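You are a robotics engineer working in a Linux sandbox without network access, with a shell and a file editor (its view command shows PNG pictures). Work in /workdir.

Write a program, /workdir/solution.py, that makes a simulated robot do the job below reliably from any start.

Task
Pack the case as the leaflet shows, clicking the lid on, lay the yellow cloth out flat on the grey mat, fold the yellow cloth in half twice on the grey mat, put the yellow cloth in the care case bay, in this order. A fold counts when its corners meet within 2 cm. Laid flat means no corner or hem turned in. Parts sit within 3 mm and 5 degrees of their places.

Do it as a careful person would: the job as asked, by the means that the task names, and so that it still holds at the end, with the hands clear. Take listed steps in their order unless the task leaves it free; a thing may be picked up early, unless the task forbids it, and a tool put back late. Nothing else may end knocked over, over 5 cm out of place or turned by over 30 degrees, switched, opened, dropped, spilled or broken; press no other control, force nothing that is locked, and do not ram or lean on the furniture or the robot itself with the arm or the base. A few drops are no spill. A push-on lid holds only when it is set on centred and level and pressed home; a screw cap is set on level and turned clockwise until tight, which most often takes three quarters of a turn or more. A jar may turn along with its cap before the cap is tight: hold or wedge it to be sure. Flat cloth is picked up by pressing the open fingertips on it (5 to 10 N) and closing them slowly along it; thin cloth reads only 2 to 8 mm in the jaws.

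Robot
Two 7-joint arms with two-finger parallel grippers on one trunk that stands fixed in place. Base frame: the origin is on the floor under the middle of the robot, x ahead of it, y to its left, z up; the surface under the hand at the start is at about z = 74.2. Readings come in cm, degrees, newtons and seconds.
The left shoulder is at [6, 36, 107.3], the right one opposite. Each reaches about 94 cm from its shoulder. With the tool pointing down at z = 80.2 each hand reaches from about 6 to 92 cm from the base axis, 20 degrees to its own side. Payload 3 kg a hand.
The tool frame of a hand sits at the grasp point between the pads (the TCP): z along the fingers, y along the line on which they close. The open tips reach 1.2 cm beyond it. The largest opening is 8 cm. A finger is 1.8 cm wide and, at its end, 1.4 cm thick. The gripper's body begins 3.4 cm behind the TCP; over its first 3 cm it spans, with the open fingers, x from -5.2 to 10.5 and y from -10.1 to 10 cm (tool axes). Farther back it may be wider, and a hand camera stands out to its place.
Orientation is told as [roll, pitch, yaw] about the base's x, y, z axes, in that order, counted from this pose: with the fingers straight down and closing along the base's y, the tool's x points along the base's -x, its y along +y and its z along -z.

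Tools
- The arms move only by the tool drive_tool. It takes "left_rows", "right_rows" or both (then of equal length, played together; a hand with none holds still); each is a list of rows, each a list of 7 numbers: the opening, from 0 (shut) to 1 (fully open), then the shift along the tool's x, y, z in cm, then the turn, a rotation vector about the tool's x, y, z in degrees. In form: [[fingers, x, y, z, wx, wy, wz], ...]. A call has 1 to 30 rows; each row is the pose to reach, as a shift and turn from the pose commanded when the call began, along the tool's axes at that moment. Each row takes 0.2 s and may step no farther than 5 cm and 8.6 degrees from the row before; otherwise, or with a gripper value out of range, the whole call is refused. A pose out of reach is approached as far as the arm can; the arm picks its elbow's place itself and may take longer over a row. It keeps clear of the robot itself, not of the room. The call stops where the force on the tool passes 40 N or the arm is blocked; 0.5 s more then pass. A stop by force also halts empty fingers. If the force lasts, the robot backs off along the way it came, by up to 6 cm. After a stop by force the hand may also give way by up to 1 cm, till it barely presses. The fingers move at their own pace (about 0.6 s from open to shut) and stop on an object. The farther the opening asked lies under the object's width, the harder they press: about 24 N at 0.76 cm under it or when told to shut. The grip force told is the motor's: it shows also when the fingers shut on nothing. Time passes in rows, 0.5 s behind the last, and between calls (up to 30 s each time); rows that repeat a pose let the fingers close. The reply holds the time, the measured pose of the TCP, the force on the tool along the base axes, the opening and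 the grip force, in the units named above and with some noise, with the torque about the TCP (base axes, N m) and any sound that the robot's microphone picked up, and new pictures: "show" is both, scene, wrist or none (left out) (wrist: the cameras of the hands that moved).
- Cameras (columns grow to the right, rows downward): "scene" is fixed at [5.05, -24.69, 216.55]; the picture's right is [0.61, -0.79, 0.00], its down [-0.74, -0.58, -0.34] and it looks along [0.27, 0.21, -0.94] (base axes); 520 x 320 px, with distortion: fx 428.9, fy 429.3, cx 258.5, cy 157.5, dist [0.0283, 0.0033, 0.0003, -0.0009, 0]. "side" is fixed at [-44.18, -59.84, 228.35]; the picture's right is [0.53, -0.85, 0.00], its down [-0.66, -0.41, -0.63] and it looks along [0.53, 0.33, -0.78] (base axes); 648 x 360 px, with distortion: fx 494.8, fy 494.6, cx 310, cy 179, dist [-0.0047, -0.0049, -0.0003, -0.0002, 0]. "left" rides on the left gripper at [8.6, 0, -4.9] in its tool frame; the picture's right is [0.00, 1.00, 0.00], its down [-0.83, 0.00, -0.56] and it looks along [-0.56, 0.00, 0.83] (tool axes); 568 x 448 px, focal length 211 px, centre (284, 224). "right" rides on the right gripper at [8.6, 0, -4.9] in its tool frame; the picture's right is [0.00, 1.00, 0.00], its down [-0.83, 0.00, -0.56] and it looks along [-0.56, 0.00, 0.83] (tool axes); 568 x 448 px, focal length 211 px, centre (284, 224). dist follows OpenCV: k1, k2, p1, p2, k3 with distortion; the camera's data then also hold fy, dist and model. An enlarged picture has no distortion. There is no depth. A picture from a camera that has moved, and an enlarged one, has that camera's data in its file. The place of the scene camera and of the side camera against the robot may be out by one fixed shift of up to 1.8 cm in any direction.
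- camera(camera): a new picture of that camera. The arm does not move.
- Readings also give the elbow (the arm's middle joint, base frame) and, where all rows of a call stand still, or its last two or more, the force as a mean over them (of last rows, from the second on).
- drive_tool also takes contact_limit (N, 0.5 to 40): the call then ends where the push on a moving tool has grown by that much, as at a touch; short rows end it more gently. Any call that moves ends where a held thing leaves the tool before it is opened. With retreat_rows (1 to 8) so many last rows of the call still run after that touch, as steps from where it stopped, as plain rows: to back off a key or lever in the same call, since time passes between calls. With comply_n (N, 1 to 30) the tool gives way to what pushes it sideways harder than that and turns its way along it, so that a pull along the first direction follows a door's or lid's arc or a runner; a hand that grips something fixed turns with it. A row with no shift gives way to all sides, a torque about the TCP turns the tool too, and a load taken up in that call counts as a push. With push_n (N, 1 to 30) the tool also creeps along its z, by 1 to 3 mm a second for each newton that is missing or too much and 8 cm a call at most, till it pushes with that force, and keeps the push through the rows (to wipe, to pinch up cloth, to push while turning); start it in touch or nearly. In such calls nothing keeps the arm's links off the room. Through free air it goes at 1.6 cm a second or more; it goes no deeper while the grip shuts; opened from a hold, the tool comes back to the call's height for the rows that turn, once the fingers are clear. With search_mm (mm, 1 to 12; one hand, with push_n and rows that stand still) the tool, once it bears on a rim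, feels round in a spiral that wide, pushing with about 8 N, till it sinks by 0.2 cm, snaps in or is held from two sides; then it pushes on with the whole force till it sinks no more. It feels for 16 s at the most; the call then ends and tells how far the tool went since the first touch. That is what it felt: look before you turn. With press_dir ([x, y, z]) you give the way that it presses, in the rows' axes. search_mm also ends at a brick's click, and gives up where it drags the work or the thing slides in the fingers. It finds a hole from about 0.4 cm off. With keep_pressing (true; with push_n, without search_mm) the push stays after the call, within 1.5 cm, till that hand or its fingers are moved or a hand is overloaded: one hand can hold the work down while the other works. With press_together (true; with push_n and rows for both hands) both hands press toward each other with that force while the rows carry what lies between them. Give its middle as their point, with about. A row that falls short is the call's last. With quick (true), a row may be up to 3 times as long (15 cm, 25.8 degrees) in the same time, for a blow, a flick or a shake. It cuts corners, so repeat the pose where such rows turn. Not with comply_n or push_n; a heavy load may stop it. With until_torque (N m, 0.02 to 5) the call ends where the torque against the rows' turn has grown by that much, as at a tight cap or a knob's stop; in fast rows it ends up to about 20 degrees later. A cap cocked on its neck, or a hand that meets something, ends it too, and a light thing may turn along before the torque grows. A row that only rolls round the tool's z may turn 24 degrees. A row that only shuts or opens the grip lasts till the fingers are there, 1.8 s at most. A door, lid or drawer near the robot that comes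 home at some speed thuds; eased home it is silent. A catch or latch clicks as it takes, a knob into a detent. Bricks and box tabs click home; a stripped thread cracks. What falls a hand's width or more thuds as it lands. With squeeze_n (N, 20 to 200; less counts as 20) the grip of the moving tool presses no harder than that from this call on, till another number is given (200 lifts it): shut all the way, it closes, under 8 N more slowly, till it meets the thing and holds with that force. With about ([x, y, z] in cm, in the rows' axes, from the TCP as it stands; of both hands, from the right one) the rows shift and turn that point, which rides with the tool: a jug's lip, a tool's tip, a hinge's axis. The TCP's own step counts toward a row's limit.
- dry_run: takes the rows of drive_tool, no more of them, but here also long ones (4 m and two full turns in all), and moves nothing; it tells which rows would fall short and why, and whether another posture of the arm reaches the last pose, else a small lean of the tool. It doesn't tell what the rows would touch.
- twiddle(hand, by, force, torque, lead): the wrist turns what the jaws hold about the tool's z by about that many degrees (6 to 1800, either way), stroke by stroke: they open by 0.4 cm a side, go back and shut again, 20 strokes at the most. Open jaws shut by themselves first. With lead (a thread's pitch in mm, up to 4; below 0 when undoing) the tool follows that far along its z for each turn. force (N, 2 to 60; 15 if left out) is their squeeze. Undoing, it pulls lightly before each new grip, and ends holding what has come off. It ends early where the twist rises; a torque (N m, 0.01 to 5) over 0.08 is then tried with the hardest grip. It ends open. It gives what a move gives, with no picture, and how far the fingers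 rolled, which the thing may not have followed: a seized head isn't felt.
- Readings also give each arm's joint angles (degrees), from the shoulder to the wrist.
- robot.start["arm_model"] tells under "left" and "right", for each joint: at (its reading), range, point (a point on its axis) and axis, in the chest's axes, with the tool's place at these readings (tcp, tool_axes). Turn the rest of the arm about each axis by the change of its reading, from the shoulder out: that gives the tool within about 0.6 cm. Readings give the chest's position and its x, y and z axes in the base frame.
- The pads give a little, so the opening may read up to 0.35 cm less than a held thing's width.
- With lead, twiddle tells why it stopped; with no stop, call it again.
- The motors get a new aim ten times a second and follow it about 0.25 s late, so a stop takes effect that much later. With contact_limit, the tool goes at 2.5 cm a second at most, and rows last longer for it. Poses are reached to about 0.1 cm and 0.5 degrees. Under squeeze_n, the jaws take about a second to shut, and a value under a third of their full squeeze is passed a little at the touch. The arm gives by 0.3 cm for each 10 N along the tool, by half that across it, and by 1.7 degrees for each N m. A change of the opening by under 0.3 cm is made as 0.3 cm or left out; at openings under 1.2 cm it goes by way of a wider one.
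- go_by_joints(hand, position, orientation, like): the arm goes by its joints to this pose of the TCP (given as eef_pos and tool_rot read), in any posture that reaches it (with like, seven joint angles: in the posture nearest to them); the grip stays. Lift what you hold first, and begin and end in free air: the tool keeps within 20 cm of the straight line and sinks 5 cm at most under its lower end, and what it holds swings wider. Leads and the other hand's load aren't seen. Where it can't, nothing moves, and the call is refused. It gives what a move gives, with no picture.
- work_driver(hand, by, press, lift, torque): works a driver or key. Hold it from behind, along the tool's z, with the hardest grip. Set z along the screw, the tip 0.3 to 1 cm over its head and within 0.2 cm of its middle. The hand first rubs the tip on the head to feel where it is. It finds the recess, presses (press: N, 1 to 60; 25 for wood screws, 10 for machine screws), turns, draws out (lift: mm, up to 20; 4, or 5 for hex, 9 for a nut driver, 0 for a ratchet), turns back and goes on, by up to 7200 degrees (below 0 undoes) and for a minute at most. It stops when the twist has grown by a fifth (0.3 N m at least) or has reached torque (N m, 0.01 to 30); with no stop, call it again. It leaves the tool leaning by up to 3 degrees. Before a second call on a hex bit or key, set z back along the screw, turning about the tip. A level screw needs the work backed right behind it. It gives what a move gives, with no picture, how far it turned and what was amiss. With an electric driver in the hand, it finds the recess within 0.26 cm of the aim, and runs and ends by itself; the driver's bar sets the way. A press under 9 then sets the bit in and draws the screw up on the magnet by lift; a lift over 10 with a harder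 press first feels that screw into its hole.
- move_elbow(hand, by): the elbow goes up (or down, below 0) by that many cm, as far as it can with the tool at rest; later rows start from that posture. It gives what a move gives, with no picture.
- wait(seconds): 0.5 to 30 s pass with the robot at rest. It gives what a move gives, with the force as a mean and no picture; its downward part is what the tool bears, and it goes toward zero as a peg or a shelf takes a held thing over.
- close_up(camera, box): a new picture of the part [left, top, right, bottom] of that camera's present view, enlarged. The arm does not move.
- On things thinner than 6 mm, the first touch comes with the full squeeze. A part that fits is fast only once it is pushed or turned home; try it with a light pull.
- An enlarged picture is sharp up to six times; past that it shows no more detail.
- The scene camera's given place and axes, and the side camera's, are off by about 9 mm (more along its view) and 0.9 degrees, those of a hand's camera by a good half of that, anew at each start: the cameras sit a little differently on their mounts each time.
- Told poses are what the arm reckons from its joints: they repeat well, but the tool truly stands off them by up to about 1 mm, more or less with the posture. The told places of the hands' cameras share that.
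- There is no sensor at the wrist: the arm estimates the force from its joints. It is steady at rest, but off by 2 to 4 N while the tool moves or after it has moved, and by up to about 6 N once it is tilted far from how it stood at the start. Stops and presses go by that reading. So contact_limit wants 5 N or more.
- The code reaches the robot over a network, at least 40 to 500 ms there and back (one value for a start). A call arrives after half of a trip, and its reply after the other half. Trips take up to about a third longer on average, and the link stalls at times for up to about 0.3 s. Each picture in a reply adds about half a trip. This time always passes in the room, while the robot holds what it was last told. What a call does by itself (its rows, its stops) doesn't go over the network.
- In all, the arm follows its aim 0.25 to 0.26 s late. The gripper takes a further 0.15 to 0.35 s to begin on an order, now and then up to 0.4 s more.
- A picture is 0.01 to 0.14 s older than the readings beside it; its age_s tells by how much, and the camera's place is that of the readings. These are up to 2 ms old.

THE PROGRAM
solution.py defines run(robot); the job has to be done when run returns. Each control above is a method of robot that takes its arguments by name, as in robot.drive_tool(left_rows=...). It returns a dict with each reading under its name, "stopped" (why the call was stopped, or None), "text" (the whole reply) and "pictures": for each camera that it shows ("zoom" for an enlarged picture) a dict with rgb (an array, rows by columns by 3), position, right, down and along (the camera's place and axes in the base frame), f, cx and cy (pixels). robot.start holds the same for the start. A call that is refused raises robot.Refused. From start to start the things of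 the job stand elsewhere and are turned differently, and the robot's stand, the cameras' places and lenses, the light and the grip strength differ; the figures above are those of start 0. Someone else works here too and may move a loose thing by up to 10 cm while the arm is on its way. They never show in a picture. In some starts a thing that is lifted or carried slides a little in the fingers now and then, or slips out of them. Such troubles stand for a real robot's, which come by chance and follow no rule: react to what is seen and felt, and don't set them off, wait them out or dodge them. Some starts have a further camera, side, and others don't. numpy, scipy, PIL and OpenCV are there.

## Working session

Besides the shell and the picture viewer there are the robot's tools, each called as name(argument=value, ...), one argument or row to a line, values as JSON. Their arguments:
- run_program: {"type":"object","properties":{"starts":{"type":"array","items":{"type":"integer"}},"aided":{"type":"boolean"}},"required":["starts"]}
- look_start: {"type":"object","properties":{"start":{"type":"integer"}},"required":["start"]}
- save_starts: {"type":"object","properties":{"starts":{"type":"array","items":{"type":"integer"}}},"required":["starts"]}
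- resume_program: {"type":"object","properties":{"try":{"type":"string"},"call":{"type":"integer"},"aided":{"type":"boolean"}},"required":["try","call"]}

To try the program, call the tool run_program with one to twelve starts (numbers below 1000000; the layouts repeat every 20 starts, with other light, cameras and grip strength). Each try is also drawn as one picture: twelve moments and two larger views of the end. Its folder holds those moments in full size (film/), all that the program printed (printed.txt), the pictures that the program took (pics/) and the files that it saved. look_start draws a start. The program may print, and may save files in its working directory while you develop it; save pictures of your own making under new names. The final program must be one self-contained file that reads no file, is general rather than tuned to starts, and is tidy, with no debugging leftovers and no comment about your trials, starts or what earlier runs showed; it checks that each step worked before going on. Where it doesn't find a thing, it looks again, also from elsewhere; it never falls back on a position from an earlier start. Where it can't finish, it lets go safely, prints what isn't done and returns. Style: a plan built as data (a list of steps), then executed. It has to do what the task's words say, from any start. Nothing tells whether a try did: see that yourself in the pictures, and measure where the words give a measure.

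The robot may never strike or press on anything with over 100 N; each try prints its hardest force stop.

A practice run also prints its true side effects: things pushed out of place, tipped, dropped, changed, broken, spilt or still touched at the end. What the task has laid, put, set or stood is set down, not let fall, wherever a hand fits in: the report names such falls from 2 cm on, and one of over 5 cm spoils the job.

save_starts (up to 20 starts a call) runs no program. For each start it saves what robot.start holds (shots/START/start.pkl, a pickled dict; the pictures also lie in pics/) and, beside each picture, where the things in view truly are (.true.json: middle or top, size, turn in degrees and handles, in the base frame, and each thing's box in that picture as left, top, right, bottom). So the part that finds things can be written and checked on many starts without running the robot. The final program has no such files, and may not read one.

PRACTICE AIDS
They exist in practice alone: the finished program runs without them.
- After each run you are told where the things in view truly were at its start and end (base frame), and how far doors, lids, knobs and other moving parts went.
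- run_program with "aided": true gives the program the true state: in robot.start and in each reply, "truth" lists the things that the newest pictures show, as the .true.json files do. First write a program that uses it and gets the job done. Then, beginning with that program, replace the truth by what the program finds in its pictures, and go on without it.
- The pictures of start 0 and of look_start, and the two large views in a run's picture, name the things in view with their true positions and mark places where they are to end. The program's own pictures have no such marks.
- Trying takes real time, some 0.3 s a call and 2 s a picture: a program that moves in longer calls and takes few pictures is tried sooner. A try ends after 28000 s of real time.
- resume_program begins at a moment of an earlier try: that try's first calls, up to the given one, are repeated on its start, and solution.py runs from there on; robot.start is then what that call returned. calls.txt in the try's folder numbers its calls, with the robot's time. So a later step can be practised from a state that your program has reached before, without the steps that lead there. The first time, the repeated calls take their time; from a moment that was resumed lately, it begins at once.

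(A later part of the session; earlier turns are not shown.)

```bash
cd /workdir && cat src/s70_spread.py src/s80_fold.py
```

```text
# ---------------------------------------------------------------- the job: laying the cloth out flat

class Spreader:
    """Opens the cloth up and lays it out on the mat.

    Cloth that is drawn over the table trails its farthest corner, flat and alone. That gives one corner;
    held there and somewhere across, it trails the next one. Held by these two, it is laid out and then smoothed.
    """

    def __init__(self, draper):
        self.draper, self.bench, self.rig = draper, draper.bench, draper.rig
        self.chance = np.random.default_rng(0)

    @property
    def middle(self):
        """Where the middle of the flat cloth belongs: on the mat, a little away from the case."""
        return self.bench.mat.world(0.0, 1.2)

    @property
    def open_ground(self):
        """A place beside the case and before the leaflet that both hands reach well."""
        x, y = self.bench.mat.origin
        return np.array([np.clip(50, x - 10, x + 4), np.clip(-2, y + 10, y + 20)])

    # judging

    def lies_flat(self, outline):
        """Whether the outline is a square on the mat, with whole corners and straight hems."""
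        corners = outline.corners()
        pairs = list(zip(corners, corners[1:] + corners[:1]))
        sides = [np.linalg.norm(a.xy - b.xy) for a, b in pairs]
        bends = [outline.bend(a, b) for a, b in pairs]
        out = np.abs(self.bench.mat.local([corner.xy for corner in corners])).max()
        note("flat?", outline.area, np.array(sides), np.array([c.flaw for c in corners]), np.array(bends), out)
        return (outline.whole and outline.area > 0.975 * CLOTH_SIDE ** 2 and min(sides) > CLOTH_SIDE - 0.8
                and max(corner.flaw for corner in corners) < 1 and max(bends) < 0.8 and out < MAT_SIDE / 2 - 0.3)

    def best_hem(self, outline):
        """The cleaner of the near and the far hem, as (flaw, its side, its corner for each hand)."""
        near_right, far_right, far_left, near_left = outline.corners()
        hems = []
        for way, right, left in ((-1, near_right, near_left), (1, far_right, far_left)):
            across = left.xy - right.xy
            flaw = max(right.flaw, left.flaw, (CLOTH_SIDE - np.linalg.norm(across)) / 2.5, abs(bearing(across) - 90) / 30)
            hems.append((flaw, way, {"left": left, "right": right}))
        return min(hems, key=lambda hem: hem[0])

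    # steps

    def take_anywhere(self, outline):
        """Pinches the cloth some way from a tip, so that its other corners will hang apart. Gives the hand, or None."""
        spots = []
        for tip in outline.tips() or outline.corners():
            for way in (-7.0, 7.0):
                index = outline.nearest(tip.xy)
                edge, inward = outline.edge(outline.stretch(index, way, way)[0], 2.5)
                spots.append((min(tip.flaw, 3) + abs(np.linalg.norm(edge - tip.xy) - 7), edge + 1.8 * inward, bearing(inward)))
        spots += [(6.0, outline.centre, yaw) for yaw in (0.0, 90.0)]
        choices = [(flaw + self.chance.uniform(0, 1.5) + 10 * (hand == "right"), hand, xy, self.rig.wrist_yaw(hand, xy, yaw, 180))
                   for flaw, xy, yaw in spots for hand in HANDS]
        for _, hand, xy, yaw in sorted(choices, key=lambda choice: choice[0]):
            if self.draper.can_touch(hand, xy, yaw):
                return hand if self.draper.pinch({hand: self.draper.touching(hand, xy, yaw)}, GATHER + 1) else None
        raise Trouble("the cloth lies out of reach")

    def trail_out(self, hand):
        """Hangs the cloth from one hand and lays it along the open ground, toward the left."""
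        draper = self.draper
        end = self.open_ground + [0, 24 if hand == "left" else 20]
        yaw = -60 * SIDE[hand]
        self.bench.give_room(hand, end)
        start = self.rig.pose(hand)
        draper.last_seen = start[:2]
        if not draper.carry({hand: draper.aloft(hand, start[:2], max(start[2] - self.bench.mat_top, 32), start[3])}):
            return False
        draper.last_seen = self.open_ground + [0, 6]
        return (draper.drape(lambda short, height: {hand: draper.aloft(hand, end - [0, short], height, yaw)}, 41, 5, 4.0)
                and draper.carry({hand: draper.aloft(hand, end - [0, 3.5], 3.0, yaw)}))

    def take_trailing_corner(self, hand, way, expected, yaw):
        """Pinches the corner that reaches farthest along `way`, while the other hand keeps its hold."""
        draper, rig = self.draper, self.rig
        for inset in (2.4, 3.6, 2.8):
            for _ in range(2):
                outline = draper.outline_from(hand, expected, 27, 17, yaw)
                tip = outline.tip(int(np.argmax(outline.points @ way)))
                close, expected = np.linalg.norm(tip.xy - expected) < 8, tip.xy
                if close:
                    break
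            outward = bearing(way) + np.clip(wrap(bearing(-tip.inward) - bearing(way)), -50, 50)
            xy, grip_yaw = tip.xy - inset * heading(outward), outward - 90 * SIDE[hand]
            note("trailing", hand, tip.xy, outward, tip.angle, tip.crooked, true_corner(tip.xy), np.linalg.norm(xy - rig.pose(OTHER[hand])[:2]))
            if np.linalg.norm(xy - rig.pose(OTHER[hand])[:2]) < 21 or not draper.can_touch(hand, xy, grip_yaw):
                return False
            if draper.pinch({hand: draper.touching(hand, xy, grip_yaw)}):
                return True
            if not self.bench.holding:
                return False
        return False

    def lay(self, end, way, span, length, drag):
        """Hangs the cloth between both hands and lays it down along x, the hands ending on either side of `end`."""
        draper, rig = self.draper, self.rig

        def station(short, height):
            return {hand: draper.aloft(hand, end + [-way * short, SIDE[hand] * span / 2], height, -45 * way * SIDE[hand])
                    for hand in HANDS}

        draper.last_seen = end - [way * length / 2, 0]
        middle, across = (rig.pose("left") + rig.pose("right"))[:2] / 2, unit((rig.pose("left") - rig.pose("right"))[:2])
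        lifted = {hand: draper.aloft(hand, middle + SIDE[hand] * span / 2 * across, 18, rig.pose(hand)[3]) for hand in HANDS}
        return draper.carry(lifted) and draper.drape(station, length, drag)

    def lay_out(self, way, span):
        """Lays the cloth, held by two neighbouring corners, out on the mat."""
        return self.lay(self.middle + [12.0 if way > 0 else -13.5, 0], way, span, CLOTH_SIDE - 2.0, 3.5)

    def open_up(self, outline):
        """From any heap to the cloth lying roughly open on the mat. False if a step fails."""
        draper, rig = self.draper, self.rig
        ground = self.open_ground
        if self.take_anywhere(outline) != "left" or not self.trail_out("left"):
            return False
        if not self.take_trailing_corner("right", heading(-90), ground - [0, 10], 30):
            return False
        span = np.linalg.norm((rig.pose("left") - rig.pose("right"))[:2]) - 1.0
        end = np.array([max(self.bench.mat.origin[0] - 17, 33), ground[1]])
        if not self.lay(end, -1, span, 28.0, 3.0):
            return False
        draper.release(["left"])
        if not draper.carry({"right": draper.aloft("right", rig.pose("right")[:2] + [2.0, 1.0], 2.5, rig.pose("right")[3])}):
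            return False
        return self.take_trailing_corner("left", heading(0), end + [22, -1], -45) and self.lay_out(1, 23.0)

    def lay_again(self, way, corners):
        """Takes the cloth by the corners of one hem and lays it out once more."""
        spots = {hand: (tip.xy + 2.4 * tip.inward, self.rig.wrist_yaw(hand, tip.xy, bearing(-tip.inward) - 90 * SIDE[hand]))
                 for hand, tip in corners.items()}
        span = np.linalg.norm(spots["left"][0] - spots["right"][0]) - 0.5
        return (all(self.draper.can_touch(hand, *spot) for hand, spot in spots.items())
                and self.draper.pinch({hand: self.draper.touching(hand, *spot) for hand, spot in spots.items()})
                and self.lay_out(way, span))

    def smooth(self, way, corners, beyond):
        """Draws the corners of one hem apart, and to `beyond` past their places. The opposite hem unrolls behind."""
        inset = 1.9
        ends = {hand: self.middle + (CLOTH_SIDE / 2 - inset) * np.array([way, SIDE[hand]]) + [way * beyond, 0.3 * SIDE[hand]]
                for hand in HANDS}
        starts = {hand: tip.xy - inset * np.array([way, SIDE[hand]]) for hand, tip in corners.items()}
        for hand in HANDS:
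            ends[hand][0] = way * max(way * ends[hand][0], way * starts[hand][0] + 1.0)
        pitch = {hand: max((self.rig.lean(hand, xy[hand], 0.0) for xy in (starts, ends)), key=abs) for hand in HANDS}
        self.draper.slide({hand: self.draper.touching(hand, starts[hand], 0.0, pitch[hand]) for hand in HANDS}, ends)
        self.draper.last_seen = self.middle

    def put_down(self):
        """After a step that failed: lays down what is still held, and lets go."""
        draper = self.draper
        if len(self.bench.holding) == 1 and self.rig.pose(*self.bench.holding)[2] > self.bench.table + 6 or self.bench.holding == {"right"}:
            self.trail_out(*self.bench.holding)
        draper.release()

    def spread(self):
        """Lays the cloth out flat on the mat, and gives its outline."""
        draper = self.draper
        smoothed = laid_again = 0
        for _ in range(24):
            outline = draper.survey()
            cloth_note("spread")
            if self.lies_flat(outline) and smoothed:
                return outline
            flaw, way, corners = self.best_hem(outline)
            share = outline.area / CLOTH_SIDE ** 2
            placed = np.abs(outline.centre - self.middle).max() < 7
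            note("   hem", flaw, way, share, smoothed, laid_again)
            if share > 0.88 and flaw < 1.5 and placed and smoothed < 4:
                if smoothed % 2:
                    way = -last_way
                    near_right, far_right, far_left, near_left = outline.corners()
                    corners = {"left": far_left, "right": far_right} if way > 0 else {"left": near_left, "right": near_right}
                self.smooth(way, corners, 0.0 if smoothed % 2 else 2.5)
                smoothed, last_way = smoothed + 1, way
                continue
            smoothed = 0
            if share > 0.62 and flaw < 1.2 and laid_again < 2:
                laid_again += 1
                done = self.lay_again(way, corners)
            else:
                laid_again = 0
                done = self.open_up(outline)
            if not done:
                note("step failed")
                self.put_down()
            draper.release()
        raise Trouble("the cloth could not be laid out flat")

# ---------------------------------------------------------------- the job: folding and stowing the cloth

TUNE = dict(bare=1.55, enough=1.05, cover=0.5, fold_in=0.5, splay=13.0, drag=3.5, roll=0.0, low=TIP + 1.2, span=5.5, tow=1.0, tip=3.0, pushes=(3.5, 2.2))


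class Folder:
    """Folds the cloth by lifting it along its middle line and laying it down with both halves trailing."""

    def __init__(self, draper):
        self.draper, self.bench, self.rig = draper, draper.bench, draper.rig

    def lay_folded(self, end, way, yaws, splay=0.0, drag=3.0, low=TIP + 1.0, roll=0.0):
        """Lays the cloth down along `way`, the fold line between the hands ending at `end`."""
        draper, rig = self.draper, self.rig
        apart = (rig.pose("left") - rig.pose("right"))[:2]
        offset = left_of(way) * np.sign(apart @ left_of(way)) * np.linalg.norm(apart) / 2

        def station(short, height):
            return {hand: tilted(draper.aloft(hand, end - short * way + SIDE[hand] * offset, height, yaws[hand], splay),
                                 left_of(way), roll * (short < 5)) for hand in HANDS}

        draper.last_seen = end - way * CLOTH_SIDE / 4
        if not (draper.carry(station(CLOTH_SIDE / 3, 10.0)) and draper.drape(station, CLOTH_SIDE / 2, drag, low)):
            return False
        cloth_note("   laid")
        draper.release()
        return True

    def fold_once(self, outline):
        """Folds the flat cloth to a strip that runs along x, open to the left."""
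        draper = self.draper
        near_right, far_right, far_left, near_left = (corner.xy for corner in outline.corners())
        touches = {}
        for hand, ends in (("left", near_right + near_left), ("right", far_right + far_left)):
            edge, inward = outline.edge(ends / 2)
            touches[hand] = draper.touching(hand, edge + 1.3 * inward, wrap(bearing(inward), 180))
        return draper.pinch(touches) and self.lay_folded(self.bench.mat.world(0.0, -2.5), heading(-90), {"left": 0, "right": 0})

    def bare_lower_hem(self, hem, inward):
        """Fingertips drag only the layer that they touch, so the upper hem is slid a little off the lower one."""
        draper, z = self.draper, self.bench.mat_top + 0.15
        yaw, spring, bared, shift = bearing(inward), 0.4, 0.0, 0.0
        for attempt in range(4):
            picture = self.bench.view("left", at(hem, z), 13, yaw, 10, 6, straight_down=True)
            before, hem = hem, Outline(picture, hem, z, 8).edge(hem)[0]
            seen = bared_width(picture, hem, inward, z)
            bared = max(bared + shift - spring - (hem - before) @ inward, 0.0) if seen is None else seen
            cloth_note("   bared %.2f %.2f" % (shift, bared))
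            if bared > TUNE["enough"] or attempt == 3:
                return hem
            shift, start = TUNE["bare"] - bared + spring, hem + (2.2 + bared) * inward
            draper.slide({"left": draper.touching("left", start, yaw)}, {"left": start + shift * inward}, GATHER)

    def fold_again(self, outline):
        """Folds the strip to a packet that is open toward the robot and to the left."""
        draper = self.draper
        near_right, far_right, far_left, near_left = (corner.xy for corner in outline.corners())
        hem, inward = outline.edge((near_left + far_left) / 2)
        back, across = outline.edge((near_right + far_right) / 2)
        hem = self.bare_lower_hem(hem, inward)
        splay = TUNE["splay"]
        heel = 0.9 * np.cos(np.radians(splay)) - TIP * np.sin(np.radians(splay))
        touches = {"left": draper.touching("left", hem + (TUNE["cover"] + heel) * inward, bearing(inward), -splay),
                   "right": draper.touching("right", back + (TUNE["fold_in"] + heel) * across, bearing(across), -splay)}
        return draper.pinch(touches) and self.lay_folded(self.bench.mat.world(4.5, 3.0), heading(0), {"left": -90, "right": 90},
                                                         splay, TUNE["drag"], TUNE["low"], TUNE["roll"])

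    def square_up(self, outline, depth):
        """Pushes the packet's two open sides, near their corner, with a fingertip on the ground. That brings the layers flush."""
        draper, rig = self.draper, self.rig
        for side in (1, 0):
            box = outline.box()
            corner = outline.corners()[3].xy
            near = box.local(outline.points[np.linalg.norm(outline.points - corner, axis=1) < 5.0])
            ahead, left = near[:, 0].min(), near[:, 1].max()
            start = box.world(ahead + 3.0, left + 1.9) if side else box.world(ahead - 1.4, left - 2.8)
            end = start + (depth + 0.5) * heading(box.yaw - 90 * side)
            pitch = max((np.clip(rig.lean("right", xy, box.yaw), -30, 35) for xy in (start, end)), key=abs)
            draper.slide({"right": draper.touching("right", start, box.yaw, pitch)}, {"right": end}, 0.0 if side else 1.3, 3)
            cloth_note("   squared")
            outline = draper.survey(14)
        return outline

    def stow(self, outline):
        """Takes the packet by its open end and lays it into the bay, the same way up."""
        draper, bench, rig = self.draper, self.bench, self.rig
        near_right, _, _, near_left = (corner.xy for corner in outline.corners())
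        edge, inward = outline.edge((near_right + near_left) / 2)
        yaw, span = bearing(inward) + 90, TUNE["span"]
        touch = tilted(draper.touching("right", edge + (span / 2 - 0.5) * inward, yaw), left_of(inward), -TUNE["tip"])
        if not draper.pinch({"right": raised(touch, touch[2] + 0.2)}, span, inward / 2):
            return False
        hand_snap("right", "held", rig.pose("right")[:3], 8)
        way = heading(bench.case.yaw + 180)
        end = bench.case.world(-CASE_LENGTH / 2 + 7.5, -1.5)

        def station(short, height):
            return {"right": draper.aloft("right", end - short * way, height + 0.4, bench.case.yaw + 90)}

        start = rig.pose("right")
        draper.last_seen = bench.case.world(-4.0, 0.0)
        length = CLOTH_SIDE / 2 - 3.0
        if not draper.carry({"right": draper.aloft("right", start[:2] + 6 * inward, 9.0, yaw)},
                            {"right": draper.aloft("right", start[:2] + 7 * inward, 20.0, yaw)}, station(length - 1.7, 20.0)):
            return False
        cloth_note("   aloft")
        if not draper.drape(station, length, 0.5):
            return False
        cloth_note("   laid")
        hand_snap("right", "laid", rig.pose("right")[:3], 8)
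        draper.release(opening=4.0)
        return True
```

```bash
cd /workdir && cat dev/mk.sh dev/devhead.py dev/chead.py dev/c2.py dev/x_pack.py dev/show.sh dev/lg.sh dev/lib.py
```

```text
#!/bin/bash
# development build: sources + logging + an experiment's run()
cd /workdir; cat src/s[0-8]*.py dev/devhead.py dev/chead.py $1 > solution.py; python3 -m py_compile solution.py; date
import pickle, time
_T0=time.time(); _LOG=open('log.txt','w'); _RIG=[]
np.set_printoptions(precision=2,suppress=True,linewidth=200)
def note(*a):
    t=_RIG[0].state['clock'] if _RIG else 0
    print('%6.1f %4d'%(t,time.time()-_T0),*[round(float(x),2) if isinstance(x,(float,np.floating)) else (repr(x) if isinstance(x,str) and '\n' in x else x) for x in a],file=_LOG,flush=True)
_look=Rig.look; _N=[0]
def _keep(self,hand,*a,**k):
    p=_look(self,hand,*a,**k); _N[0]+=1
    q=Picture.__new__(Picture); q.__dict__.update(p.__dict__); d=dict(q.__dict__); d['rgb']=d['rgb'].astype(np.float16)
    d.update(hand=hand,pose=self.pose(hand),width=self.width(hand),clock=self.state['clock'],truth=self.state.get('truth'))
    pickle.dump(d,open('look%03d.pkl'%_N[0],'wb')); note('   look',_N[0],hand)
    return p
Rig.look=_keep
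_init=Rig.__init__
def _i(self,robot):
    if 'arm_model' not in robot.start: robot.start['arm_model']={h:{'point':[0,np.array([6,36*SIDE[h],0])]} for h in HANDS}
    _init(self,robot); _RIG[:]=[self]
Rig.__init__=_i
def truth(name):
    for t in _RIG[0].state.get('truth') or []:
        if t['name']==name: return t
_SEEN={}
def where(name):
    t=truth(name) or _SEEN.get(name)
    if not t: return np.full(3,np.nan)
    return np.array(t.get('centre') or t.get('top'),float)
def inhand(hand,part):
    r=_RIG[0]; p=r.pose(hand); tool=attitude(*p[3:]); t=truth(part.name)
    if not t: return None
    return 'true',(where(part.name)-p[:3])@tool-[0,0,part.grip-part.height/2],{k:v for k,v in t.items() if k in('tilt',)}
_play=Rig.play
def _p(self,tracks,**o):
    r=_play(self,tracks,**o)
    for t in self.state.get('truth') or []: _SEEN[t['name']]=t
    for l in self.state['text'].split('\n'):
        if l.startswith('heard'): note('   ',l,[k for k in self.state if 'hear' in k or 'sound' in k])
    if r and 'changed by as much' not in r: note('    STOP',r[:110],self.state.get(r))
    return r
Rig.play=_p
import glob
def restore(robot):
    """dev: a Bench as it was after packing, for resumed runs"""
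    bench=Bench(robot); rig=bench.rig
    t=robot.camera(camera='scene')['truth']; T={x['name']:x for x in t}
    key=np.array(T['yellow cloth']['centre'][:2]); m=np.array((T['grey mat'].get('top') or T['grey mat']['centre'])[:2])
    best=None
    for f in glob.glob('/workdir/runs/0*/bench.pkl'):
        d=pickle.load(open(f,'rb')); run=f.split('/')[-2]
        if TRY and run!=TRY: continue
        e=np.linalg.norm(d['mat']['origin']-m)
        if best is None or e<best[0]: best=(e,d,run)
    d=best[1]; bench.table=d['table']; bench.mat=Frame(**d['mat']); bench.case=Frame(**d['case']); rig.mount=d['mount']; rig.grey=d['grey']
    bench.packed=list(PARTS); bench.feet={p:bench.seat(p) for p in PARTS}
    for h in HANDS: rig.opening[h]=0. if rig.state[h+'_grasp_force']>5 else rig.width(h)
    bench.holding={h for h in HANDS if rig.opening[h]==0 and rig.width(h)>.08}
    note('restored',best[2],bench.mat); return bench
def cloth_truth(tag=None):
    t=truth('yellow cloth') or _SEEN.get('yellow cloth')
    if not t: return np.full((4,3),np.nan)
    if tag: note(tag,np.array(t['own_corners']).tolist(),'open',t['lies_open'],'top',t['top_z'])
    return np.array(t['own_corners'])
_SHOTS=[]
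def _flush():
    n=len(_SHOTS); cols=4; S=320; M=np.zeros((-(-n//cols)*S,cols*S,3),np.uint8)
    for k,(im,tag) in enumerate(_SHOTS):
        im=cv2.resize(im,(S,S),interpolation=cv2.INTER_AREA); cv2.putText(im,'%d %s'%(k,tag),(3,14),0,0.5,(0,255,255),1); M[k//cols*S:k//cols*S+S,k%cols*S:k%cols*S+S]=im
    cv2.imwrite('shots.png',M[:,:,::-1])
def show_top(picture,centre,tag,half=21,z=74.3,marks=()):
    g=Grid(centre,half,320/2/half); im=np.ascontiguousarray(np.clip(np.nan_to_num(g.view(picture,z)),0,255).astype(np.uint8)[::-1,::-1])
    def px(xy): return tuple(int(round(v)) for v in (g.size-1-g.cells(xy))[::-1])
    for k,c in enumerate(cloth_truth()):
        if np.isfinite(c).all():
            u=px(picture.on_plane(picture.pixels(c),z)); cv2.circle(im,u,3,(255,0,0),1); cv2.putText(im,str(k),(u[0]+4,u[1]),0,0.4,(255,0,0),1)
    for m in marks: cv2.drawMarker(im,px(m),(0,0,255),cv2.MARKER_CROSS,8,1)
    _SHOTS.append((im,tag)); _flush()
def snap(tag,target=None,r=20,cam='scene'):
    """dev: enlarged view of a fixed camera"""
    rig=_RIG[0]; robot=rig.robot
    if cam not in _CAM: _CAM[cam]=robot.camera(camera=cam)['pictures'][cam]
    p=_CAM[cam]; target=np.array(target if target is not None else (truth('yellow cloth') or _SEEN['yellow cloth'])['centre'],float)
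    d=target-np.array(p['position']); z=d@p['along']; u=np.array([p['cx']+p['f']*(d@p['right'])/z,p['cy']+p['f']*(d@p['down'])/z]); k=r*p['f']/z
    H,W=p['rgb'].shape[:2]; u=np.clip(u,k,np.array([W,H])-k)
    o=robot.close_up(camera=cam,box=[int(u[0]-k),int(u[1]-k),int(u[0]+k),int(u[1]+k)])
    _SHOTS.append((np.ascontiguousarray(o['pictures']['zoom']['rgb']),tag)); _flush()
_CAM={}
def hand_snap(hand,tag,target=None,r=None):
    rig=_RIG[0]
    if target is None: im=rig.robot.camera(camera=hand)['pictures'][hand]['rgb']; im=im[:,60:-60]
    else:
        im=np.clip(np.nan_to_num(_look(rig,hand,target,r).rgb),0,255).astype(np.uint8); w=(im.shape[1]-im.shape[0])//2; im=im[:,w:im.shape[1]-w] if w>0 else im
    _SHOTS.append((np.ascontiguousarray(im),tag)); _flush()
TRY=None
Picture.hide_=Picture.hide
def raw_snap(hand,*a,**k):
    Picture.hide=lambda *a:None
    try: _hs(hand,*a,**k)
    finally: Picture.hide=Picture.hide_
_hs=hand_snap; hand_snap=raw_snap
def variant():
    import os
    f='/workdir/dev/variant'; k=int(open(f).read()) if os.path.exists(f) else 0
    open(f,'w').write(str(k+1)); return k
def lean_place(dr,h,xy,z,yaw,tilt=None):
    p=dr.place(h,xy,z,yaw)
    return p if tilt is None else tilted(pose(xy,z,yaw),np.array(tilt,float))
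def touch2(dr,P,extra=0.):
    rig=dr.rig; T=dr.bench.mat_top; top=T+12
    lift={h:TIP*np.cos(np.radians(np.hypot(*P[h][4:])))+.9*abs(np.sin(np.radians(np.hypot(*P[h][4:]))))*.6 for h in P}
    r=through(rig,{h:raised(rig.pose(h),max(top,rig.pose(h)[2])) for h in P},{h:raised(P[h],top) for h in P},{h:raised(P[h],T+lift[h]+2) for h in P},{h:raised(P[h],T+lift[h]+.45+extra) for h in P},step=4,rest=1)
    rig.play({h:[rig.pose(h)]*5 for h in P},push_n=4); return r,{h:(round(float(rig.pose(h)[2]-T-lift[h]),2),round(rig.force(h)[2])) for h in P}
def pinch2(dr,spots,opening=5.,push=8,rate=1.5,lift=1.0,tag='',shift=None):
    """spots: hand -> (xy, yaw[, tilt]); both at once"""
    bench,rig=dr.bench,dr.rig; T=bench.mat_top
    for h in spots: rig.opening[h]=opening
    P={h:lean_place(dr,h,m[0],T+TIP,*m[1:]) for h,m in spots.items()}
    r,z=touch2(dr,P)
    if tag:
        for h in P: hand_snap(h,h+' touch',rig.pose(h)[:3]-[0,0,1],4.5)
    O=[*np.linspace(opening,0,2+int(rate*opening)),0,0,0,0]
    for h in P: rig.opening[h]=0
    def row(h,o):
        s=np.zeros(3) if not shift else at(shift[h],0.)@attitude(*rig.pose(h)[3:])*(1-o/opening)
        return [float(o)/8,*s.tolist(),0.,0.,0.]
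    rig.state=rig.robot.drive_tool(**{h+'_rows':[row(h,o) for o in O] for h in P},push_n=push); w=[rig.width(h) for h in P]; st=rig.state['stopped']
    rig.play({h:[rig.pose(h)]*2 for h in P})
    rig.move({h:[raised(rig.pose(h),rig.pose(h)[2]+lift)] for h in P},step=1,rest=2)
    note('pinch2',tag,r,z,st,w,'->',[rig.width(h) for h in P]); return all(rig.width(h)>.09 for h in P)
def shifted(dr,base,d,z,keep=False):
    return {h:(np.r_[p[:2]+d,z,p[3:]] if keep else dr.place(h,p[:2]+d,z,p[3])) for h,p in base.items()}
def nudge(dr,h,xy,yaw,d,opening=5.,tilt=None,push=5,tag=''):
    rig=dr.rig; T=dr.bench.mat_top; rig.opening[h]=opening
    r,z=touch2(dr,{h:lean_place(dr,h,xy,T+TIP,yaw,tilt)})
    p=rig.pose(h); r=rig.go(h,np.r_[p[:2]+d,p[2:]],step=.5,rest=1,push_n=push)
    rig.go(h,raised(rig.pose(h),T+6),step=2.,rest=1); note('nudge',z,r); return gaps('nudged '+tag)
def cloth_note(tag):
    t=truth('yellow cloth') or _SEEN.get('yellow cloth')
    if not t: return
    C=np.array(t['own_corners']); g={'%d%d'%(j,i):round(float(np.linalg.norm(C[i]-C[j])),1) for i in range(4) for j in range(i) if np.linalg.norm(C[i]-C[j])<6}
    note(tag,str((C-[0,0,74.2]).round(1).tolist()).replace(' ',''),t['lies_open'],round(t['top_z']-74.2,1),str(g).replace(' ','').replace("'",''))
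def true_corner(xy):
    C=cloth_truth(); d=np.linalg.norm(C[:,:2]-xy,axis=1); return 'true %d %.1f'%(np.argmin(d),d.min()) if np.isfinite(d).all() else ''
def shown(picture,outline):
    ext=np.abs(outline.points-outline.centre).max()
    show_top(picture,outline.centre,'%d'%_RIG[0].state['clock'],11 if ext<10 else 21 if ext<19 else 26,marks=[t.xy for t in outline.tips()])
def dims(outline,tag):
    c=outline.corners(); P=list(zip(c,c[1:]+c[:1]))
    note(tag,'area',outline.area,'sides',np.array([np.linalg.norm(a.xy-b.xy) for a,b in P]),'flaw',np.array([t.flaw for t in c]),'bend',np.array([outline.bend(a,b) for a,b in P]),np.array([t.xy for t in c]).round(1).tolist()); cloth_note(tag)
TRY='009_start0'
def run(robot):
    bench=restore(robot); dr=Draper(bench); f=Folder(dr); dr.last_seen=bench.mat.origin
    note(tilted(pose((0,0),0,90),left_of(np.array([1.,0])),-3))
    o=dr.survey(20); dims(o,'strip')
    if not f.fold_again(o): return
    o=dr.survey(14); dims(o,'packet')
    for d in TUNE['pushes']: o=f.square_up(o,d)
    if not f.stow(o): return
    o=dr.survey(14); dims(o,'stowed')
    o=f.square_up(o,2.5); dims(o,'end')
def run(robot):
    bench=Bench(robot); pk=Packer(bench)
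    bench.get_bearings(); note('table',bench.table,bench.mat,bench.rig.mount)
    bench.locate_case(); pk.survey()
    try:
        for part in PARTS: pk.pack(part)
    except Trouble as e:
        note('TROUBLE',e); print('TROUBLE',e)
    bench.park('right'); bench.park('left')
    pickle.dump({k:v for k,v in bench.__dict__.items() if k in('table',)}|{'mat':bench.mat.__dict__,'case':bench.case.__dict__,'mount':bench.rig.mount,'grey':bench.rig.grey},open('bench.pkl','wb'))
#!/bin/bash
# newest run's log, and its shots as v/s.png
cd /workdir; R=$(ls runs | tail -1); echo $R; dev/lg.sh $R "${1:-.}" ${2:-200}; tail -1 runs/$R/calls.txt; cp runs/$R/shots.png v/s.png 2>/dev/null; date +%H:%M
#!/bin/bash
# compact log view: lg.sh run [grep-pattern] 
grep -v "look " /workdir/runs/$1/log.txt | grep -E "${2:-.}" | sed "s/array//g; s/'true', //; s/  */ /g; s/stopped in row//; s/; the comm[a-z ,']*//; s/Frame(origin=//; s/np.float64//g" | awk '{$2=""; print}' | cut -c1-${3:-150}
import glob, pickle, sys
sys.path.insert(0,'/workdir/dev')
from util import *
def note(*a): print(*a)
_src=''.join(open(f).read() for f in sorted(glob.glob('/workdir/src/s[0-8]*.py')))
exec(compile(_src,'solution_src','exec'))
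np.set_printoptions(precision=2,suppress=True,linewidth=200)
def load_look(run,n):
    d=pickle.load(open('/workdir/runs/%s/look%03d.pkl'%(run,n),'rb'))
    p=Picture.__new__(Picture); p.__dict__.update(d); p.rgb=p.rgb.astype(np.float32)
    return p
def img(p,gain=1.0):
    return np.clip(np.nan_to_num(p.rgb)*gain,0,255).astype(np.uint8).copy()
def dots(im,uv,col=(0,255,255),r=1):
    for u in np.asarray(uv).reshape(-1,2):
        if np.isfinite(u).all() and np.abs(u).max()<1e4: cv2.circle(im,(int(round(u[0])),int(round(u[1]))),r,col,-1)
    return im
```

```bash
cd /workdir && cat src/s50_pack.py
```

```text
# ---------------------------------------------------------------- the job: packing

def gap_to_box(local, radius, xs, ys):
    """Distance on the level from a disc to a box."""
    out = np.maximum([xs[0] - local[0], ys[0] - local[1]], [local[0] - xs[1], local[1] - ys[1]])
    return np.linalg.norm(np.maximum(out, 0)) + min(out.max(), 0) - radius


def gaps_to(places, points):
    """For each place, the distance on the level to the nearest of these points."""
    places = np.asarray(places, float)[..., None, :2]
    return np.linalg.norm(places - np.asarray(points)[:, :2], axis=-1).min(-1, initial=99.0)


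@dataclass
class Hold:
    """A part in a hand: the hand's pitch, how far the part hangs below the TCP, and how far it reaches out."""
    hand: str
    part: Part
    pitch: float
    depth: float
    radius: float
    width: float = 0.0

    def pose(self, base, yaw):
        """The pose of the hand that puts the part's underside there."""
        return pose(base, base[2] + self.depth, yaw, self.pitch)


class Packer:
    """Puts the parts into the case. The right hand serves the case; the left hands parts over by way of the mat."""

    def __init__(self, bench):
        self.bench, self.rig = bench, bench.rig
        self.mistaken = {part: [] for part in PARTS}  # places where a closer look did not find the part

    # looking

    def survey(self, parts=PARTS, near=None):
        """Finds these parts, standing or lying. It looks around `near` first, then from more sides until all are seen."""
        bench = self.bench
        views = [(hand, bench.mat.world(ahead, left), yaw) for hand, ahead, left, yaw in (
            ("left", -4, 34, 0), ("left", -6, 30, -75), ("right", -6, -6, 40), ("right", -4, -28, 0),
            ("left", -10, 38, 40), ("left", 4, 30, -130), ("right", -4, -14, -30), ("right", -12, -2, 110))]
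        if near is not None:
            hand = "left" if self.rig.stretch("right", near) > REACH - 14 else "right"
            views = [(hand, near, self.rig.easy_yaw(hand, near) + 45 * side) for side in (1, -1)] + views
        for part in parts:
            bench.feet.pop(part, None)
            bench.lying.pop(part, None)
        pictures = []
        for hand, target, yaw in views:
            pictures.append(bench.view(hand, at(target, bench.table), 38, yaw, 12, 25))
            if len(pictures) < 2:
                continue
            heap = cloth_places(pictures, bench.mat.world(0.0, 25.0), bench.table + 1.5)
            bench.heap = heap if len(heap) > 0.7 * len(bench.heap) else bench.heap
            for part in sorted(set(parts) - set(bench.feet), key=(LID, TIN, BOTTLE, ROUGE, BRUSH).index):
                self.spot(part, pictures, *((near, 18) if near is not None and len(pictures) == 2
                                            else (bench.mat.world(-2.0, 5.0), 55)))
            if len(bench.feet) == len(PARTS):
                return
        raise Trouble("not found: " + ", ".join(part.name for part in PARTS if part not in bench.feet))

    def spot(self, part, pictures, centre, half):
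        """Notes where the part is, if these pictures show it plainly."""
        bench = self.bench
        taken = [(foot, other.radius) for other, foot in bench.feet.items()] + [(xy, 0.5) for xy in self.mistaken[part]]
        xy, score = find_standing(part, pictures, centre, half, bench.table, taken)
        note("survey", part.name, xy, score)
        if part.bands and score < 0.6:
            grasp, yaw, lying = find_lying(part, pictures, centre, half, bench.table)
            note("   lying", grasp, yaw, lying)
            if lying > max(score, 0.34):
                xy, score, bench.lying[part] = grasp, lying, yaw
        if part in bench.lying or score > (0.58 if part is TIN and gaps_to(xy, bench.heap) < 1 and len(pictures) < 4 else 0.4):
            bench.feet[part] = at(xy, bench.floor_at(xy, part.radius))

    def sight(self, hand, part, foot, reach=4.0):
        """The exact place of a part that stands within `reach` of `foot`, or None."""
        picture = self.rig.look(hand, foot + UP * part.height / 2, 3 + part.height / 3 + reach / 2)
        xy, score = find_standing(part, [picture], foot, reach, foot[2])
        if score < 0.22:
            note("sight", part.name, "none", score)
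            return None
        xy, share = fit_standing(part, picture, xy, foot[2])
        note("sight", part.name, xy, score, share, "err", xy - where(part.name)[:2])
        return xy if share > 0.55 else None

    def touches_cloth(self, hand, part):
        """Whether the cloth stands against the part. Where it may, a look from straight above tells."""
        bench = self.bench
        foot = bench.feet[part]
        if gaps_to(foot, bench.heap) > part.radius + 3.5:
            return False
        yaw = bearing(foot[:2] - self.rig.shoulder[hand])
        picture = bench.view(hand, foot + UP * 3, 24, yaw, 15 if self.rig.stretch(hand, foot) > 55 else 30, 18,
                             straight_down=True)
        heap = cloth_places([picture], foot, bench.table + 3)
        bench.heap = np.r_[bench.heap[gaps_to(bench.heap, [foot]) > 8],
                           heap[np.abs(gaps_to(heap, [foot]) - part.radius - 4.2) < 4]]
        note("cloth gap", part.name, gaps_to(foot, bench.heap) - part.radius)
        return gaps_to(foot, bench.heap) < part.radius + 1.2

    # planning

    def clearances(self, part, xy, yaw, opening):
        """How far the hand, holding `part` at xy, keeps from each other part."""
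        level = self.bench.floor_at(xy, part.radius) + (TIP + 0.3 if part in self.bench.lying else part.grip)
        gaps = {}
        for other, foot in self.bench.feet.items():
            if other is part:
                continue
            local = Frame(np.asarray(xy[:2]), yaw).local(foot)
            above = foot[2] + other.height - level
            side = opening / 2 + np.interp(above, [0, 3.4], [1.5, 2.8])
            gaps[other] = gap_to_box(local, other.radius, (-1.1, 1.1), (-side, side)) if above > -TIP - 0.3 else 9.0
            if above > 3.4 - 0.5:
                gaps[other] = min(gaps[other], gap_to_box(local, other.radius, (-10.5, 5.2), (-10.1, 10.1)))
        return gaps

    def best_yaw(self, hand, part, xy):
        """The best yaw for handling the part at xy, and the parts that are in the way even so."""
        bench = self.bench
        opening = 2 * part.radius + 1.8
        soft = np.r_[bench.heap, bench.case_walls()]
        choices = []
        for yaw in bench.lying[part] + np.arange(-720, 360, 180) if part in bench.lying else np.arange(-270.0, 270.0, 10.0):
            lean = abs(self.rig.lean(hand, xy, yaw))
            if abs(yaw - self.rig.easy_yaw(hand, xy)) > 135:
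                continue
            gaps = self.clearances(part, xy, yaw, opening)
            blockers = [other for other, gap in gaps.items() if gap < 0.7]
            ahead, aside = np.abs(Frame(np.asarray(xy[:2]), yaw).local(soft)).T
            under_fingers = np.sum((ahead < 1.5) * np.interp(aside, [part.radius + 0.8, opening / 2 + 2.2], [0.6, 0]))
            under_body = np.sum((ahead < 8) & (aside < 9))
            cost = (10 * len(blockers) - min([2.5, *gaps.values()]) + under_fingers + 0.002 * under_body
                    + abs(yaw) / 150 + (lean / 5) ** 2)
            choices.append((cost, yaw, blockers))
        return min(choices, key=lambda choice: choice[0])[1:]

    def free_spot(self, hold):
        """A place on the mat within reach of both the holding hand and the right one, clear of other things."""
        bench, rig, part = self.bench, self.rig, hold.part
        spots = bench.mat.world(*np.meshgrid(np.arange(-14, 14.1, 2), np.arange(-14, 14.1, 2))).reshape(-1, 2)
        merit = 2 * np.minimum(gaps_to(spots, bench.heap), 9) + 2 * np.minimum(gaps_to(spots, bench.case_walls()), 12)
        for hand in {hold.hand, "right"}:
            stretch = rig.stretch(hand, spots)
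            merit -= 3 * np.abs(stretch - np.clip(stretch, NEAREST + 5, REACH - 3))
        for other, foot in bench.feet.items():
            if other is not part:
                distance = gaps_to(spots, [foot])
                merit += 3 * np.minimum(distance, 8) + (abs(other.height - part.height) > 2.4) * np.minimum(distance, 17)
        shared = spots[np.argmin(np.maximum(*(rig.stretch(hand, spots) for hand in HANDS)))]
        away = gaps_to(spots, [shared])
        merit += 0.8 * np.minimum(away, 17) if part.height > 5 and LID not in bench.packed else -0.05 * away
        return spots[np.argmax(merit - 0.02 * gaps_to(spots, [bench.feet[part]]))]

    def carry_levels(self, hold, places):
        """For each place, the height of the TCP at which the part and the hand clear everything there."""
        bench, part = self.bench, hold.part
        things = [([foot], other.radius, foot[2] + other.height) for other, foot in bench.feet.items() if other is not part]
        things += [(bench.case_walls(), 0.5, bench.table + CASE_HEIGHT), (bench.heap, 0.5, bench.table + 6.5)]
        levels = np.full(len(places), bench.mat_top + 1.8 + hold.depth)
        for points, radius, top in things:
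            gaps = gaps_to(places, points) - radius
            levels = np.maximum(levels, np.select([gaps < hold.radius + 1.2, gaps < part.radius + 4.0, gaps < 16],
                                                  [top + 1.5 + hold.depth, top + 1.2 + TIP, top + 1.5 - 3.4]))
        return levels

    # handling

    def pick(self, hand, part, high):
        """Takes hold of the part where it stands, by its very top if `high`. None if that did not work."""
        bench, rig = self.bench, self.rig
        foot = bench.feet[part]
        yaw, _ = self.best_yaw(hand, part, foot)
        depth = max(part.grip, part.height - 0.1) if high else part.grip
        hold = Hold(hand, part, np.clip(rig.lean(hand, foot, yaw), -15, 20), depth, part.radius, part.width_at(depth))
        bench.give_room(hand, foot)
        rig.opening[hand] = min(8.0, 2 * part.radius + (0.9 if high else 1.8))
        tallest = max(f[2] + p.height for p, f in bench.feet.items() if np.linalg.norm(f[:2] - foot[:2]) < 17)
        hover = max(foot[2] + part.height + 3.5, tallest - 1.0, foot[2] + 8.0)
        bench.fly(hand, raised(hold.pose(foot, yaw), hover), rest=1)
        xy = self.sight(hand, part, foot)
        if xy is None:
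            self.mistaken[part].append(foot)
            self.survey([part], foot[:2])
            return None
        self.mistaken[part].clear()
        bench.feet[part] = at(xy, bench.floor_at(xy, part.radius))
        if np.linalg.norm(xy - foot[:2]) > 1.0:
            return None
        return self.close_on(hold, hold.pose(bench.feet[part], yaw), part.height - depth)

    def close_on(self, hold, grasp, proud):
        """Comes down on a part that stands `proud` over the pose `grasp`, and grips it. None if that did not work."""
        rig, hand = self.rig, hold.hand
        hover = rig.pose(hand)[2]
        rig.go(hand, raised(grasp, hover), raised(grasp, grasp[2] + proud + TIP + 0.6), step=2.0)
        rig.go(hand, grasp, step=0.5, contact_limit=8)
        if rig.pose(hand)[2] < grasp[2] + 0.4:
            rig.settle(hand, grasp, 0.06)
            rig.set_opening([hand], 0)
            note("gripped", hold.part.name, rig.width(hand), rig.pose(hand) - grasp, grasp[3:], inhand(hand, hold.part))
            if abs(rig.width(hand) - hold.width + 0.1) < 0.4:
                return hold
            rig.set_opening([hand], hold.width + 1.0)
        note("blocked", rig.pose(hand), grasp, rig.force(hand))
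        rig.go(hand, raised(rig.pose(hand), hover), step=2.0)
        self.survey([hold.part], grasp[:2])
        return None

    def let_go(self, hold):
        rig, hand, part = self.rig, hold.hand, hold.part
        rig.set_opening([hand], max(rig.width(hand), hold.width) + 0.7)
        rig.opening[hand] = max(rig.opening[hand], 2 * part.radius + 0.6)
        place = rig.pose(hand)
        clear = place[2] + part.height - hold.depth + TIP + 0.5
        rig.go(hand, raised(place, clear), raised(place, max(clear + 2.0, self.bench.table + 10)), step=1.5, rest=1)

    def kept(self, hold):
        """Whether the part is still in the fingers. If it is not, it is looked for."""
        rig, hand = self.rig, hold.hand
        if rig.state["stopped"]:
            rig.play({hand: [rig.pose(hand)] * 3})
        if rig.width(hand) > hold.width - 0.8:
            return True
        place = rig.pose(hand)
        note("LOST", hold.part.name, place, inhand(hand, hold.part))
        rig.go(hand, raised(place, self.bench.table + CRUISE + 3), step=2.0)
        self.survey([hold.part], place[:2])
        return False

    def carry(self, hold, target):
        """Takes the held part to the pose `target`, no higher than is needed. False if it got lost on the way."""
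        rig, hand = self.rig, hold.hand
        for extra in (0.0, 3.0):
            start = rig.pose(hand)
            path = np.linspace(start, target, 2 + int(np.linalg.norm(target[:2] - start[:2])))
            apart = np.linalg.norm(path[:, None, :2] - path[:, :2], axis=-1)
            path[:, 2] = (self.carry_levels(hold, path) - 0.8 * np.maximum(apart - 2.5, 0)).max(1) + extra
            stopped = (rig.go(hand, path[0], step=1.5, smooth=True)
                       or rig.go(hand, *path, target, step=2.0, smooth=True, rest=1))
            if not self.kept(hold):
                return False
            if not stopped:
                note("held", hold.part.name, inhand(hand, hold.part))
                return True
        raise Trouble(f"the way with the {hold.part.name} is blocked")

    def set_down(self, hold, spot=None, yaw=None):
        """Puts the held part on the mat, by default on a free spot. False if it got lost on the way."""
        bench, rig, hand = self.bench, self.rig, hold.hand
        spot = at(self.free_spot(hold) if spot is None else spot, bench.mat_top)
        yaw = self.best_yaw(hand, hold.part, spot)[0] if yaw is None else yaw
        bench.give_room(hand, spot)
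        if not self.carry(hold, hold.pose(spot + UP * 1.8, yaw)):
            return False
        rig.lower(hand, spot[2] + hold.depth - 0.4, step=0.2)
        self.let_go(hold)
        bench.feet[hold.part] = spot
        return True

    def stand_up(self, part):
        """One step toward standing a fallen part up: it is laid on the mat foot to the robot, and from there raised."""
        bench, rig = self.bench, self.rig
        hand = bench.hand_for(bench.feet[part])
        rig.opening[hand] = 2 * part.radius + 2.0
        above = bench.view(hand, bench.feet[part], 22, self.best_yaw(hand, part, bench.feet[part])[0], 10, 10, True)
        xy, bearing_to_foot, score = find_lying(part, [above], bench.feet[part], 10, bench.feet[part][2])
        note("lying", part.name, xy, bearing_to_foot, score, where(part.name))
        if score < 0.25:
            self.survey([part], xy)
            return
        bench.feet[part], bench.lying[part] = at(xy, bench.floor_at(xy)), bearing_to_foot
        spots = bench.mat.world(*np.meshgrid(np.arange(0.0, 11, 2), np.arange(-6.0, 11, 2))).reshape(-1, 2)
        things = np.r_[bench.heap, bench.case_walls(), [f[:2] for p, f in bench.feet.items() if p is not part]]
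        room = gaps_to(spots[:, None] - np.outer([0, 6, 12, 18], [1, 0]), things).min(1)
        spot = spots[np.argmax(np.minimum(room, 13) - np.maximum(rig.stretch(hand, spots) - REACH + 8, 0))]
        backward = rig.wrist_yaw(hand, spot, 180.0)
        ready = np.linalg.norm(xy - spot) < 3 and abs(wrap(bearing_to_foot - 180)) < 15
        yaw = backward + wrap(bearing_to_foot - 180) if ready else self.best_yaw(hand, part, xy)[0]
        hold = Hold(hand, part, -20.0 if ready else 0.0, max(part.lying_height, TIP + 0.4), part.grip, 2 * part.lying_height)
        grasp = hold.pose(bench.feet[part], yaw)
        bench.fly(hand, raised(grasp, bench.table + 11))
        if not self.close_on(hold, grasp, 2 * part.radius - hold.depth):
            return
        if not ready:
            if self.set_down(hold, spot, rig.wrist_yaw(hand, spot, 180 + yaw - bearing_to_foot)):
                bench.lying[part] = 180.0
            return
        upright = pose(xy, bench.mat_top + part.grip + 1.5, yaw, hold.pitch + 90)
        rig.go(hand, raised(grasp, upright[2]), upright, step=1.5, rest=1)
        if self.kept(hold):
            rig.lower(hand, upright[2] - 2.2, step=0.15)
            rig.set_opening([hand], rig.opening[hand] + hold.width + 2.0)
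            back = rig.pose(hand) + np.r_[-5 * attitude(*upright[3:])[:, 2], 0, 0, 0]
            rig.go(hand, back, raised(back, bench.table + 20), pose(back, bench.table + 20, yaw), step=2.0)
            del bench.lying[part]

    def fetch(self, part):
        """Gets the part into the right hand, first moving aside whatever stands in the way."""
        bench = self.bench
        wanted = [part]
        for _ in range(20):
            current = wanted[-1]
            hand = bench.hand_for(bench.feet[current])
            tangled = current not in bench.lying and self.touches_cloth(hand, current)
            blockers = [other for other in self.best_yaw(hand, current, bench.feet[current])[1]
                        if other not in wanted and other not in bench.packed]
            if blockers:
                wanted.append(max(blockers, key=lambda other: other.height))
            elif current in bench.lying:
                self.stand_up(current)
            elif hold := self.pick(hand, current, tangled):
                if current is part and hand == "right" and not tangled:
                    return hold
                if self.set_down(hold) and current is not part:
                    wanted.pop()
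                if tangled:
                    bench.heap = bench.heap[:0]
                    self.survey([])
        raise Trouble(f"the {part.name} could not be picked up")

    def line_up(self, hold):
        """Brings the held part next to its seat and takes the case's exact place. False if the part got lost."""
        bench, part = self.bench, hold.part
        for _ in range(3):
            hover = bench.table + (CASE_FLOOR + TIN.height + 1.8 if part is LID else CASE_HEIGHT + 1.5)
            beyond = at(bench.seat(part)[:2] + 2.5 * heading(bench.case.yaw), hover)
            if not self.carry(hold, hold.pose(beyond, bench.case.yaw)):
                return False
            standing = [(part, beyond)] + [(p, bench.seat(p)) for p in bench.packed]
            picture = self.rig.look("right", at(bench.seat(part), bench.table + CASE_RACK), 10.0)
            focus = bench.case.local(bench.seat(part))[1]
            if any(bench.refit_case(picture, bench.case, shift, standing, focus) for shift in (0, 1.5)):
                return True
            self.rig.go("right", raised(self.rig.pose("right"), bench.table + CRUISE + hold.depth + 3), step=2.0)
            bench.locate_case()
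        raise Trouble("the holes of the case were not seen")

    def over_seat(self, hold, height):
        """Holds the part this high over its seat, and gives the pose of the hand with the part seated."""
        rig = self.rig
        seated = hold.pose(self.bench.seat(hold.part), self.bench.case.yaw)
        above = raised(seated, seated[2] + height)
        rig.go("right", raised(seated, max(rig.pose("right")[2], above[2])), above, step=0.8, rest=1)
        rig.settle("right", above)
        return seated

    def insert(self, hold):
        """Lowers the held part into its hole, feeling for it if it meets the rim. False if it does not go in."""
        rig = self.rig
        seated = self.over_seat(hold, CASE_RACK - CASE_FLOOR + 0.5)
        for _ in range(3):
            rig.lower("right", seated[2] - 0.4, step=0.2)
            note("lowered", rig.pose("right") - seated, rig.force("right"))
            if rig.pose("right")[2] < seated[2] + 0.7 or rig.width("right") < hold.width - 0.8:
                self.let_go(hold)
                return True
            rig.play({"right": [rig.pose("right")] * 3}, push_n=5, search_mm=3)
            note("searched", rig.pose("right") - seated, rig.force("right"))
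        return False

    def click_on(self, hold):
        """Sets the held lid on the tin and presses it home. True once it has been heard to snap."""
        rig = self.rig
        seated = self.over_seat(hold, LID.height + 0.4)
        rig.heard.clear()
        rig.lower("right", seated[2] - 0.4, step=0.15)
        note("lowered", rig.pose("right") - seated, rig.force("right"))
        rig.play({"right": [rig.pose("right")] * 8}, push_n=15)
        note("pushed", rig.pose("right") - seated, rig.force("right"))
        self.let_go(hold)
        top = self.bench.seat(LID) + UP * LID.height
        touch = pose(top, top[2] + TIP, seated[3])
        rig.opening["right"] = 1.5
        for _ in range(3):
            rig.go("right", raised(touch, rig.pose("right")[2]), raised(touch, touch[2] + 1.2), step=2.0, rest=1)
            rig.lower("right", touch[2] - 0.5, step=0.2)
            rig.play({"right": [rig.pose("right")] * 10}, push_n=30)
            proud = rig.pose("right")[2] - touch[2]
            note("pressed", proud, rig.force("right"), rig.heard)
            rig.go("right", raised(rig.pose("right"), self.bench.table + 10), step=1.5, rest=1)
            if any("snap" in sound or "click" in sound for sound in rig.heard):
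                return True
        return proud < 0.15

    def seated(self, part):
        """Whether the part is seen standing in its seat."""
        seat = self.bench.seat(part)
        xy = self.sight("right", part, seat, 1.0)
        note("seated", part.name, None if xy is None else xy - seat[:2])
        return xy is not None and np.linalg.norm(xy - seat[:2]) < 0.6

    def pack(self, part):
        """Puts one part in its place and sees that it is there."""
        bench = self.bench
        for _ in range(8):
            hold = self.fetch(part)
            if not self.line_up(hold):
                continue
            placed = self.click_on(hold) if part is LID else self.insert(hold)
            if placed and self.seated(part):
                bench.feet[part] = bench.seat(part)
                bench.packed.append(part)
                return
            if placed or part is LID:
                self.survey([part], bench.seat(part)[:2])
            elif self.set_down(hold):
                bench.locate_case()
        raise Trouble(f"the {part.name} did not go into its place")
```

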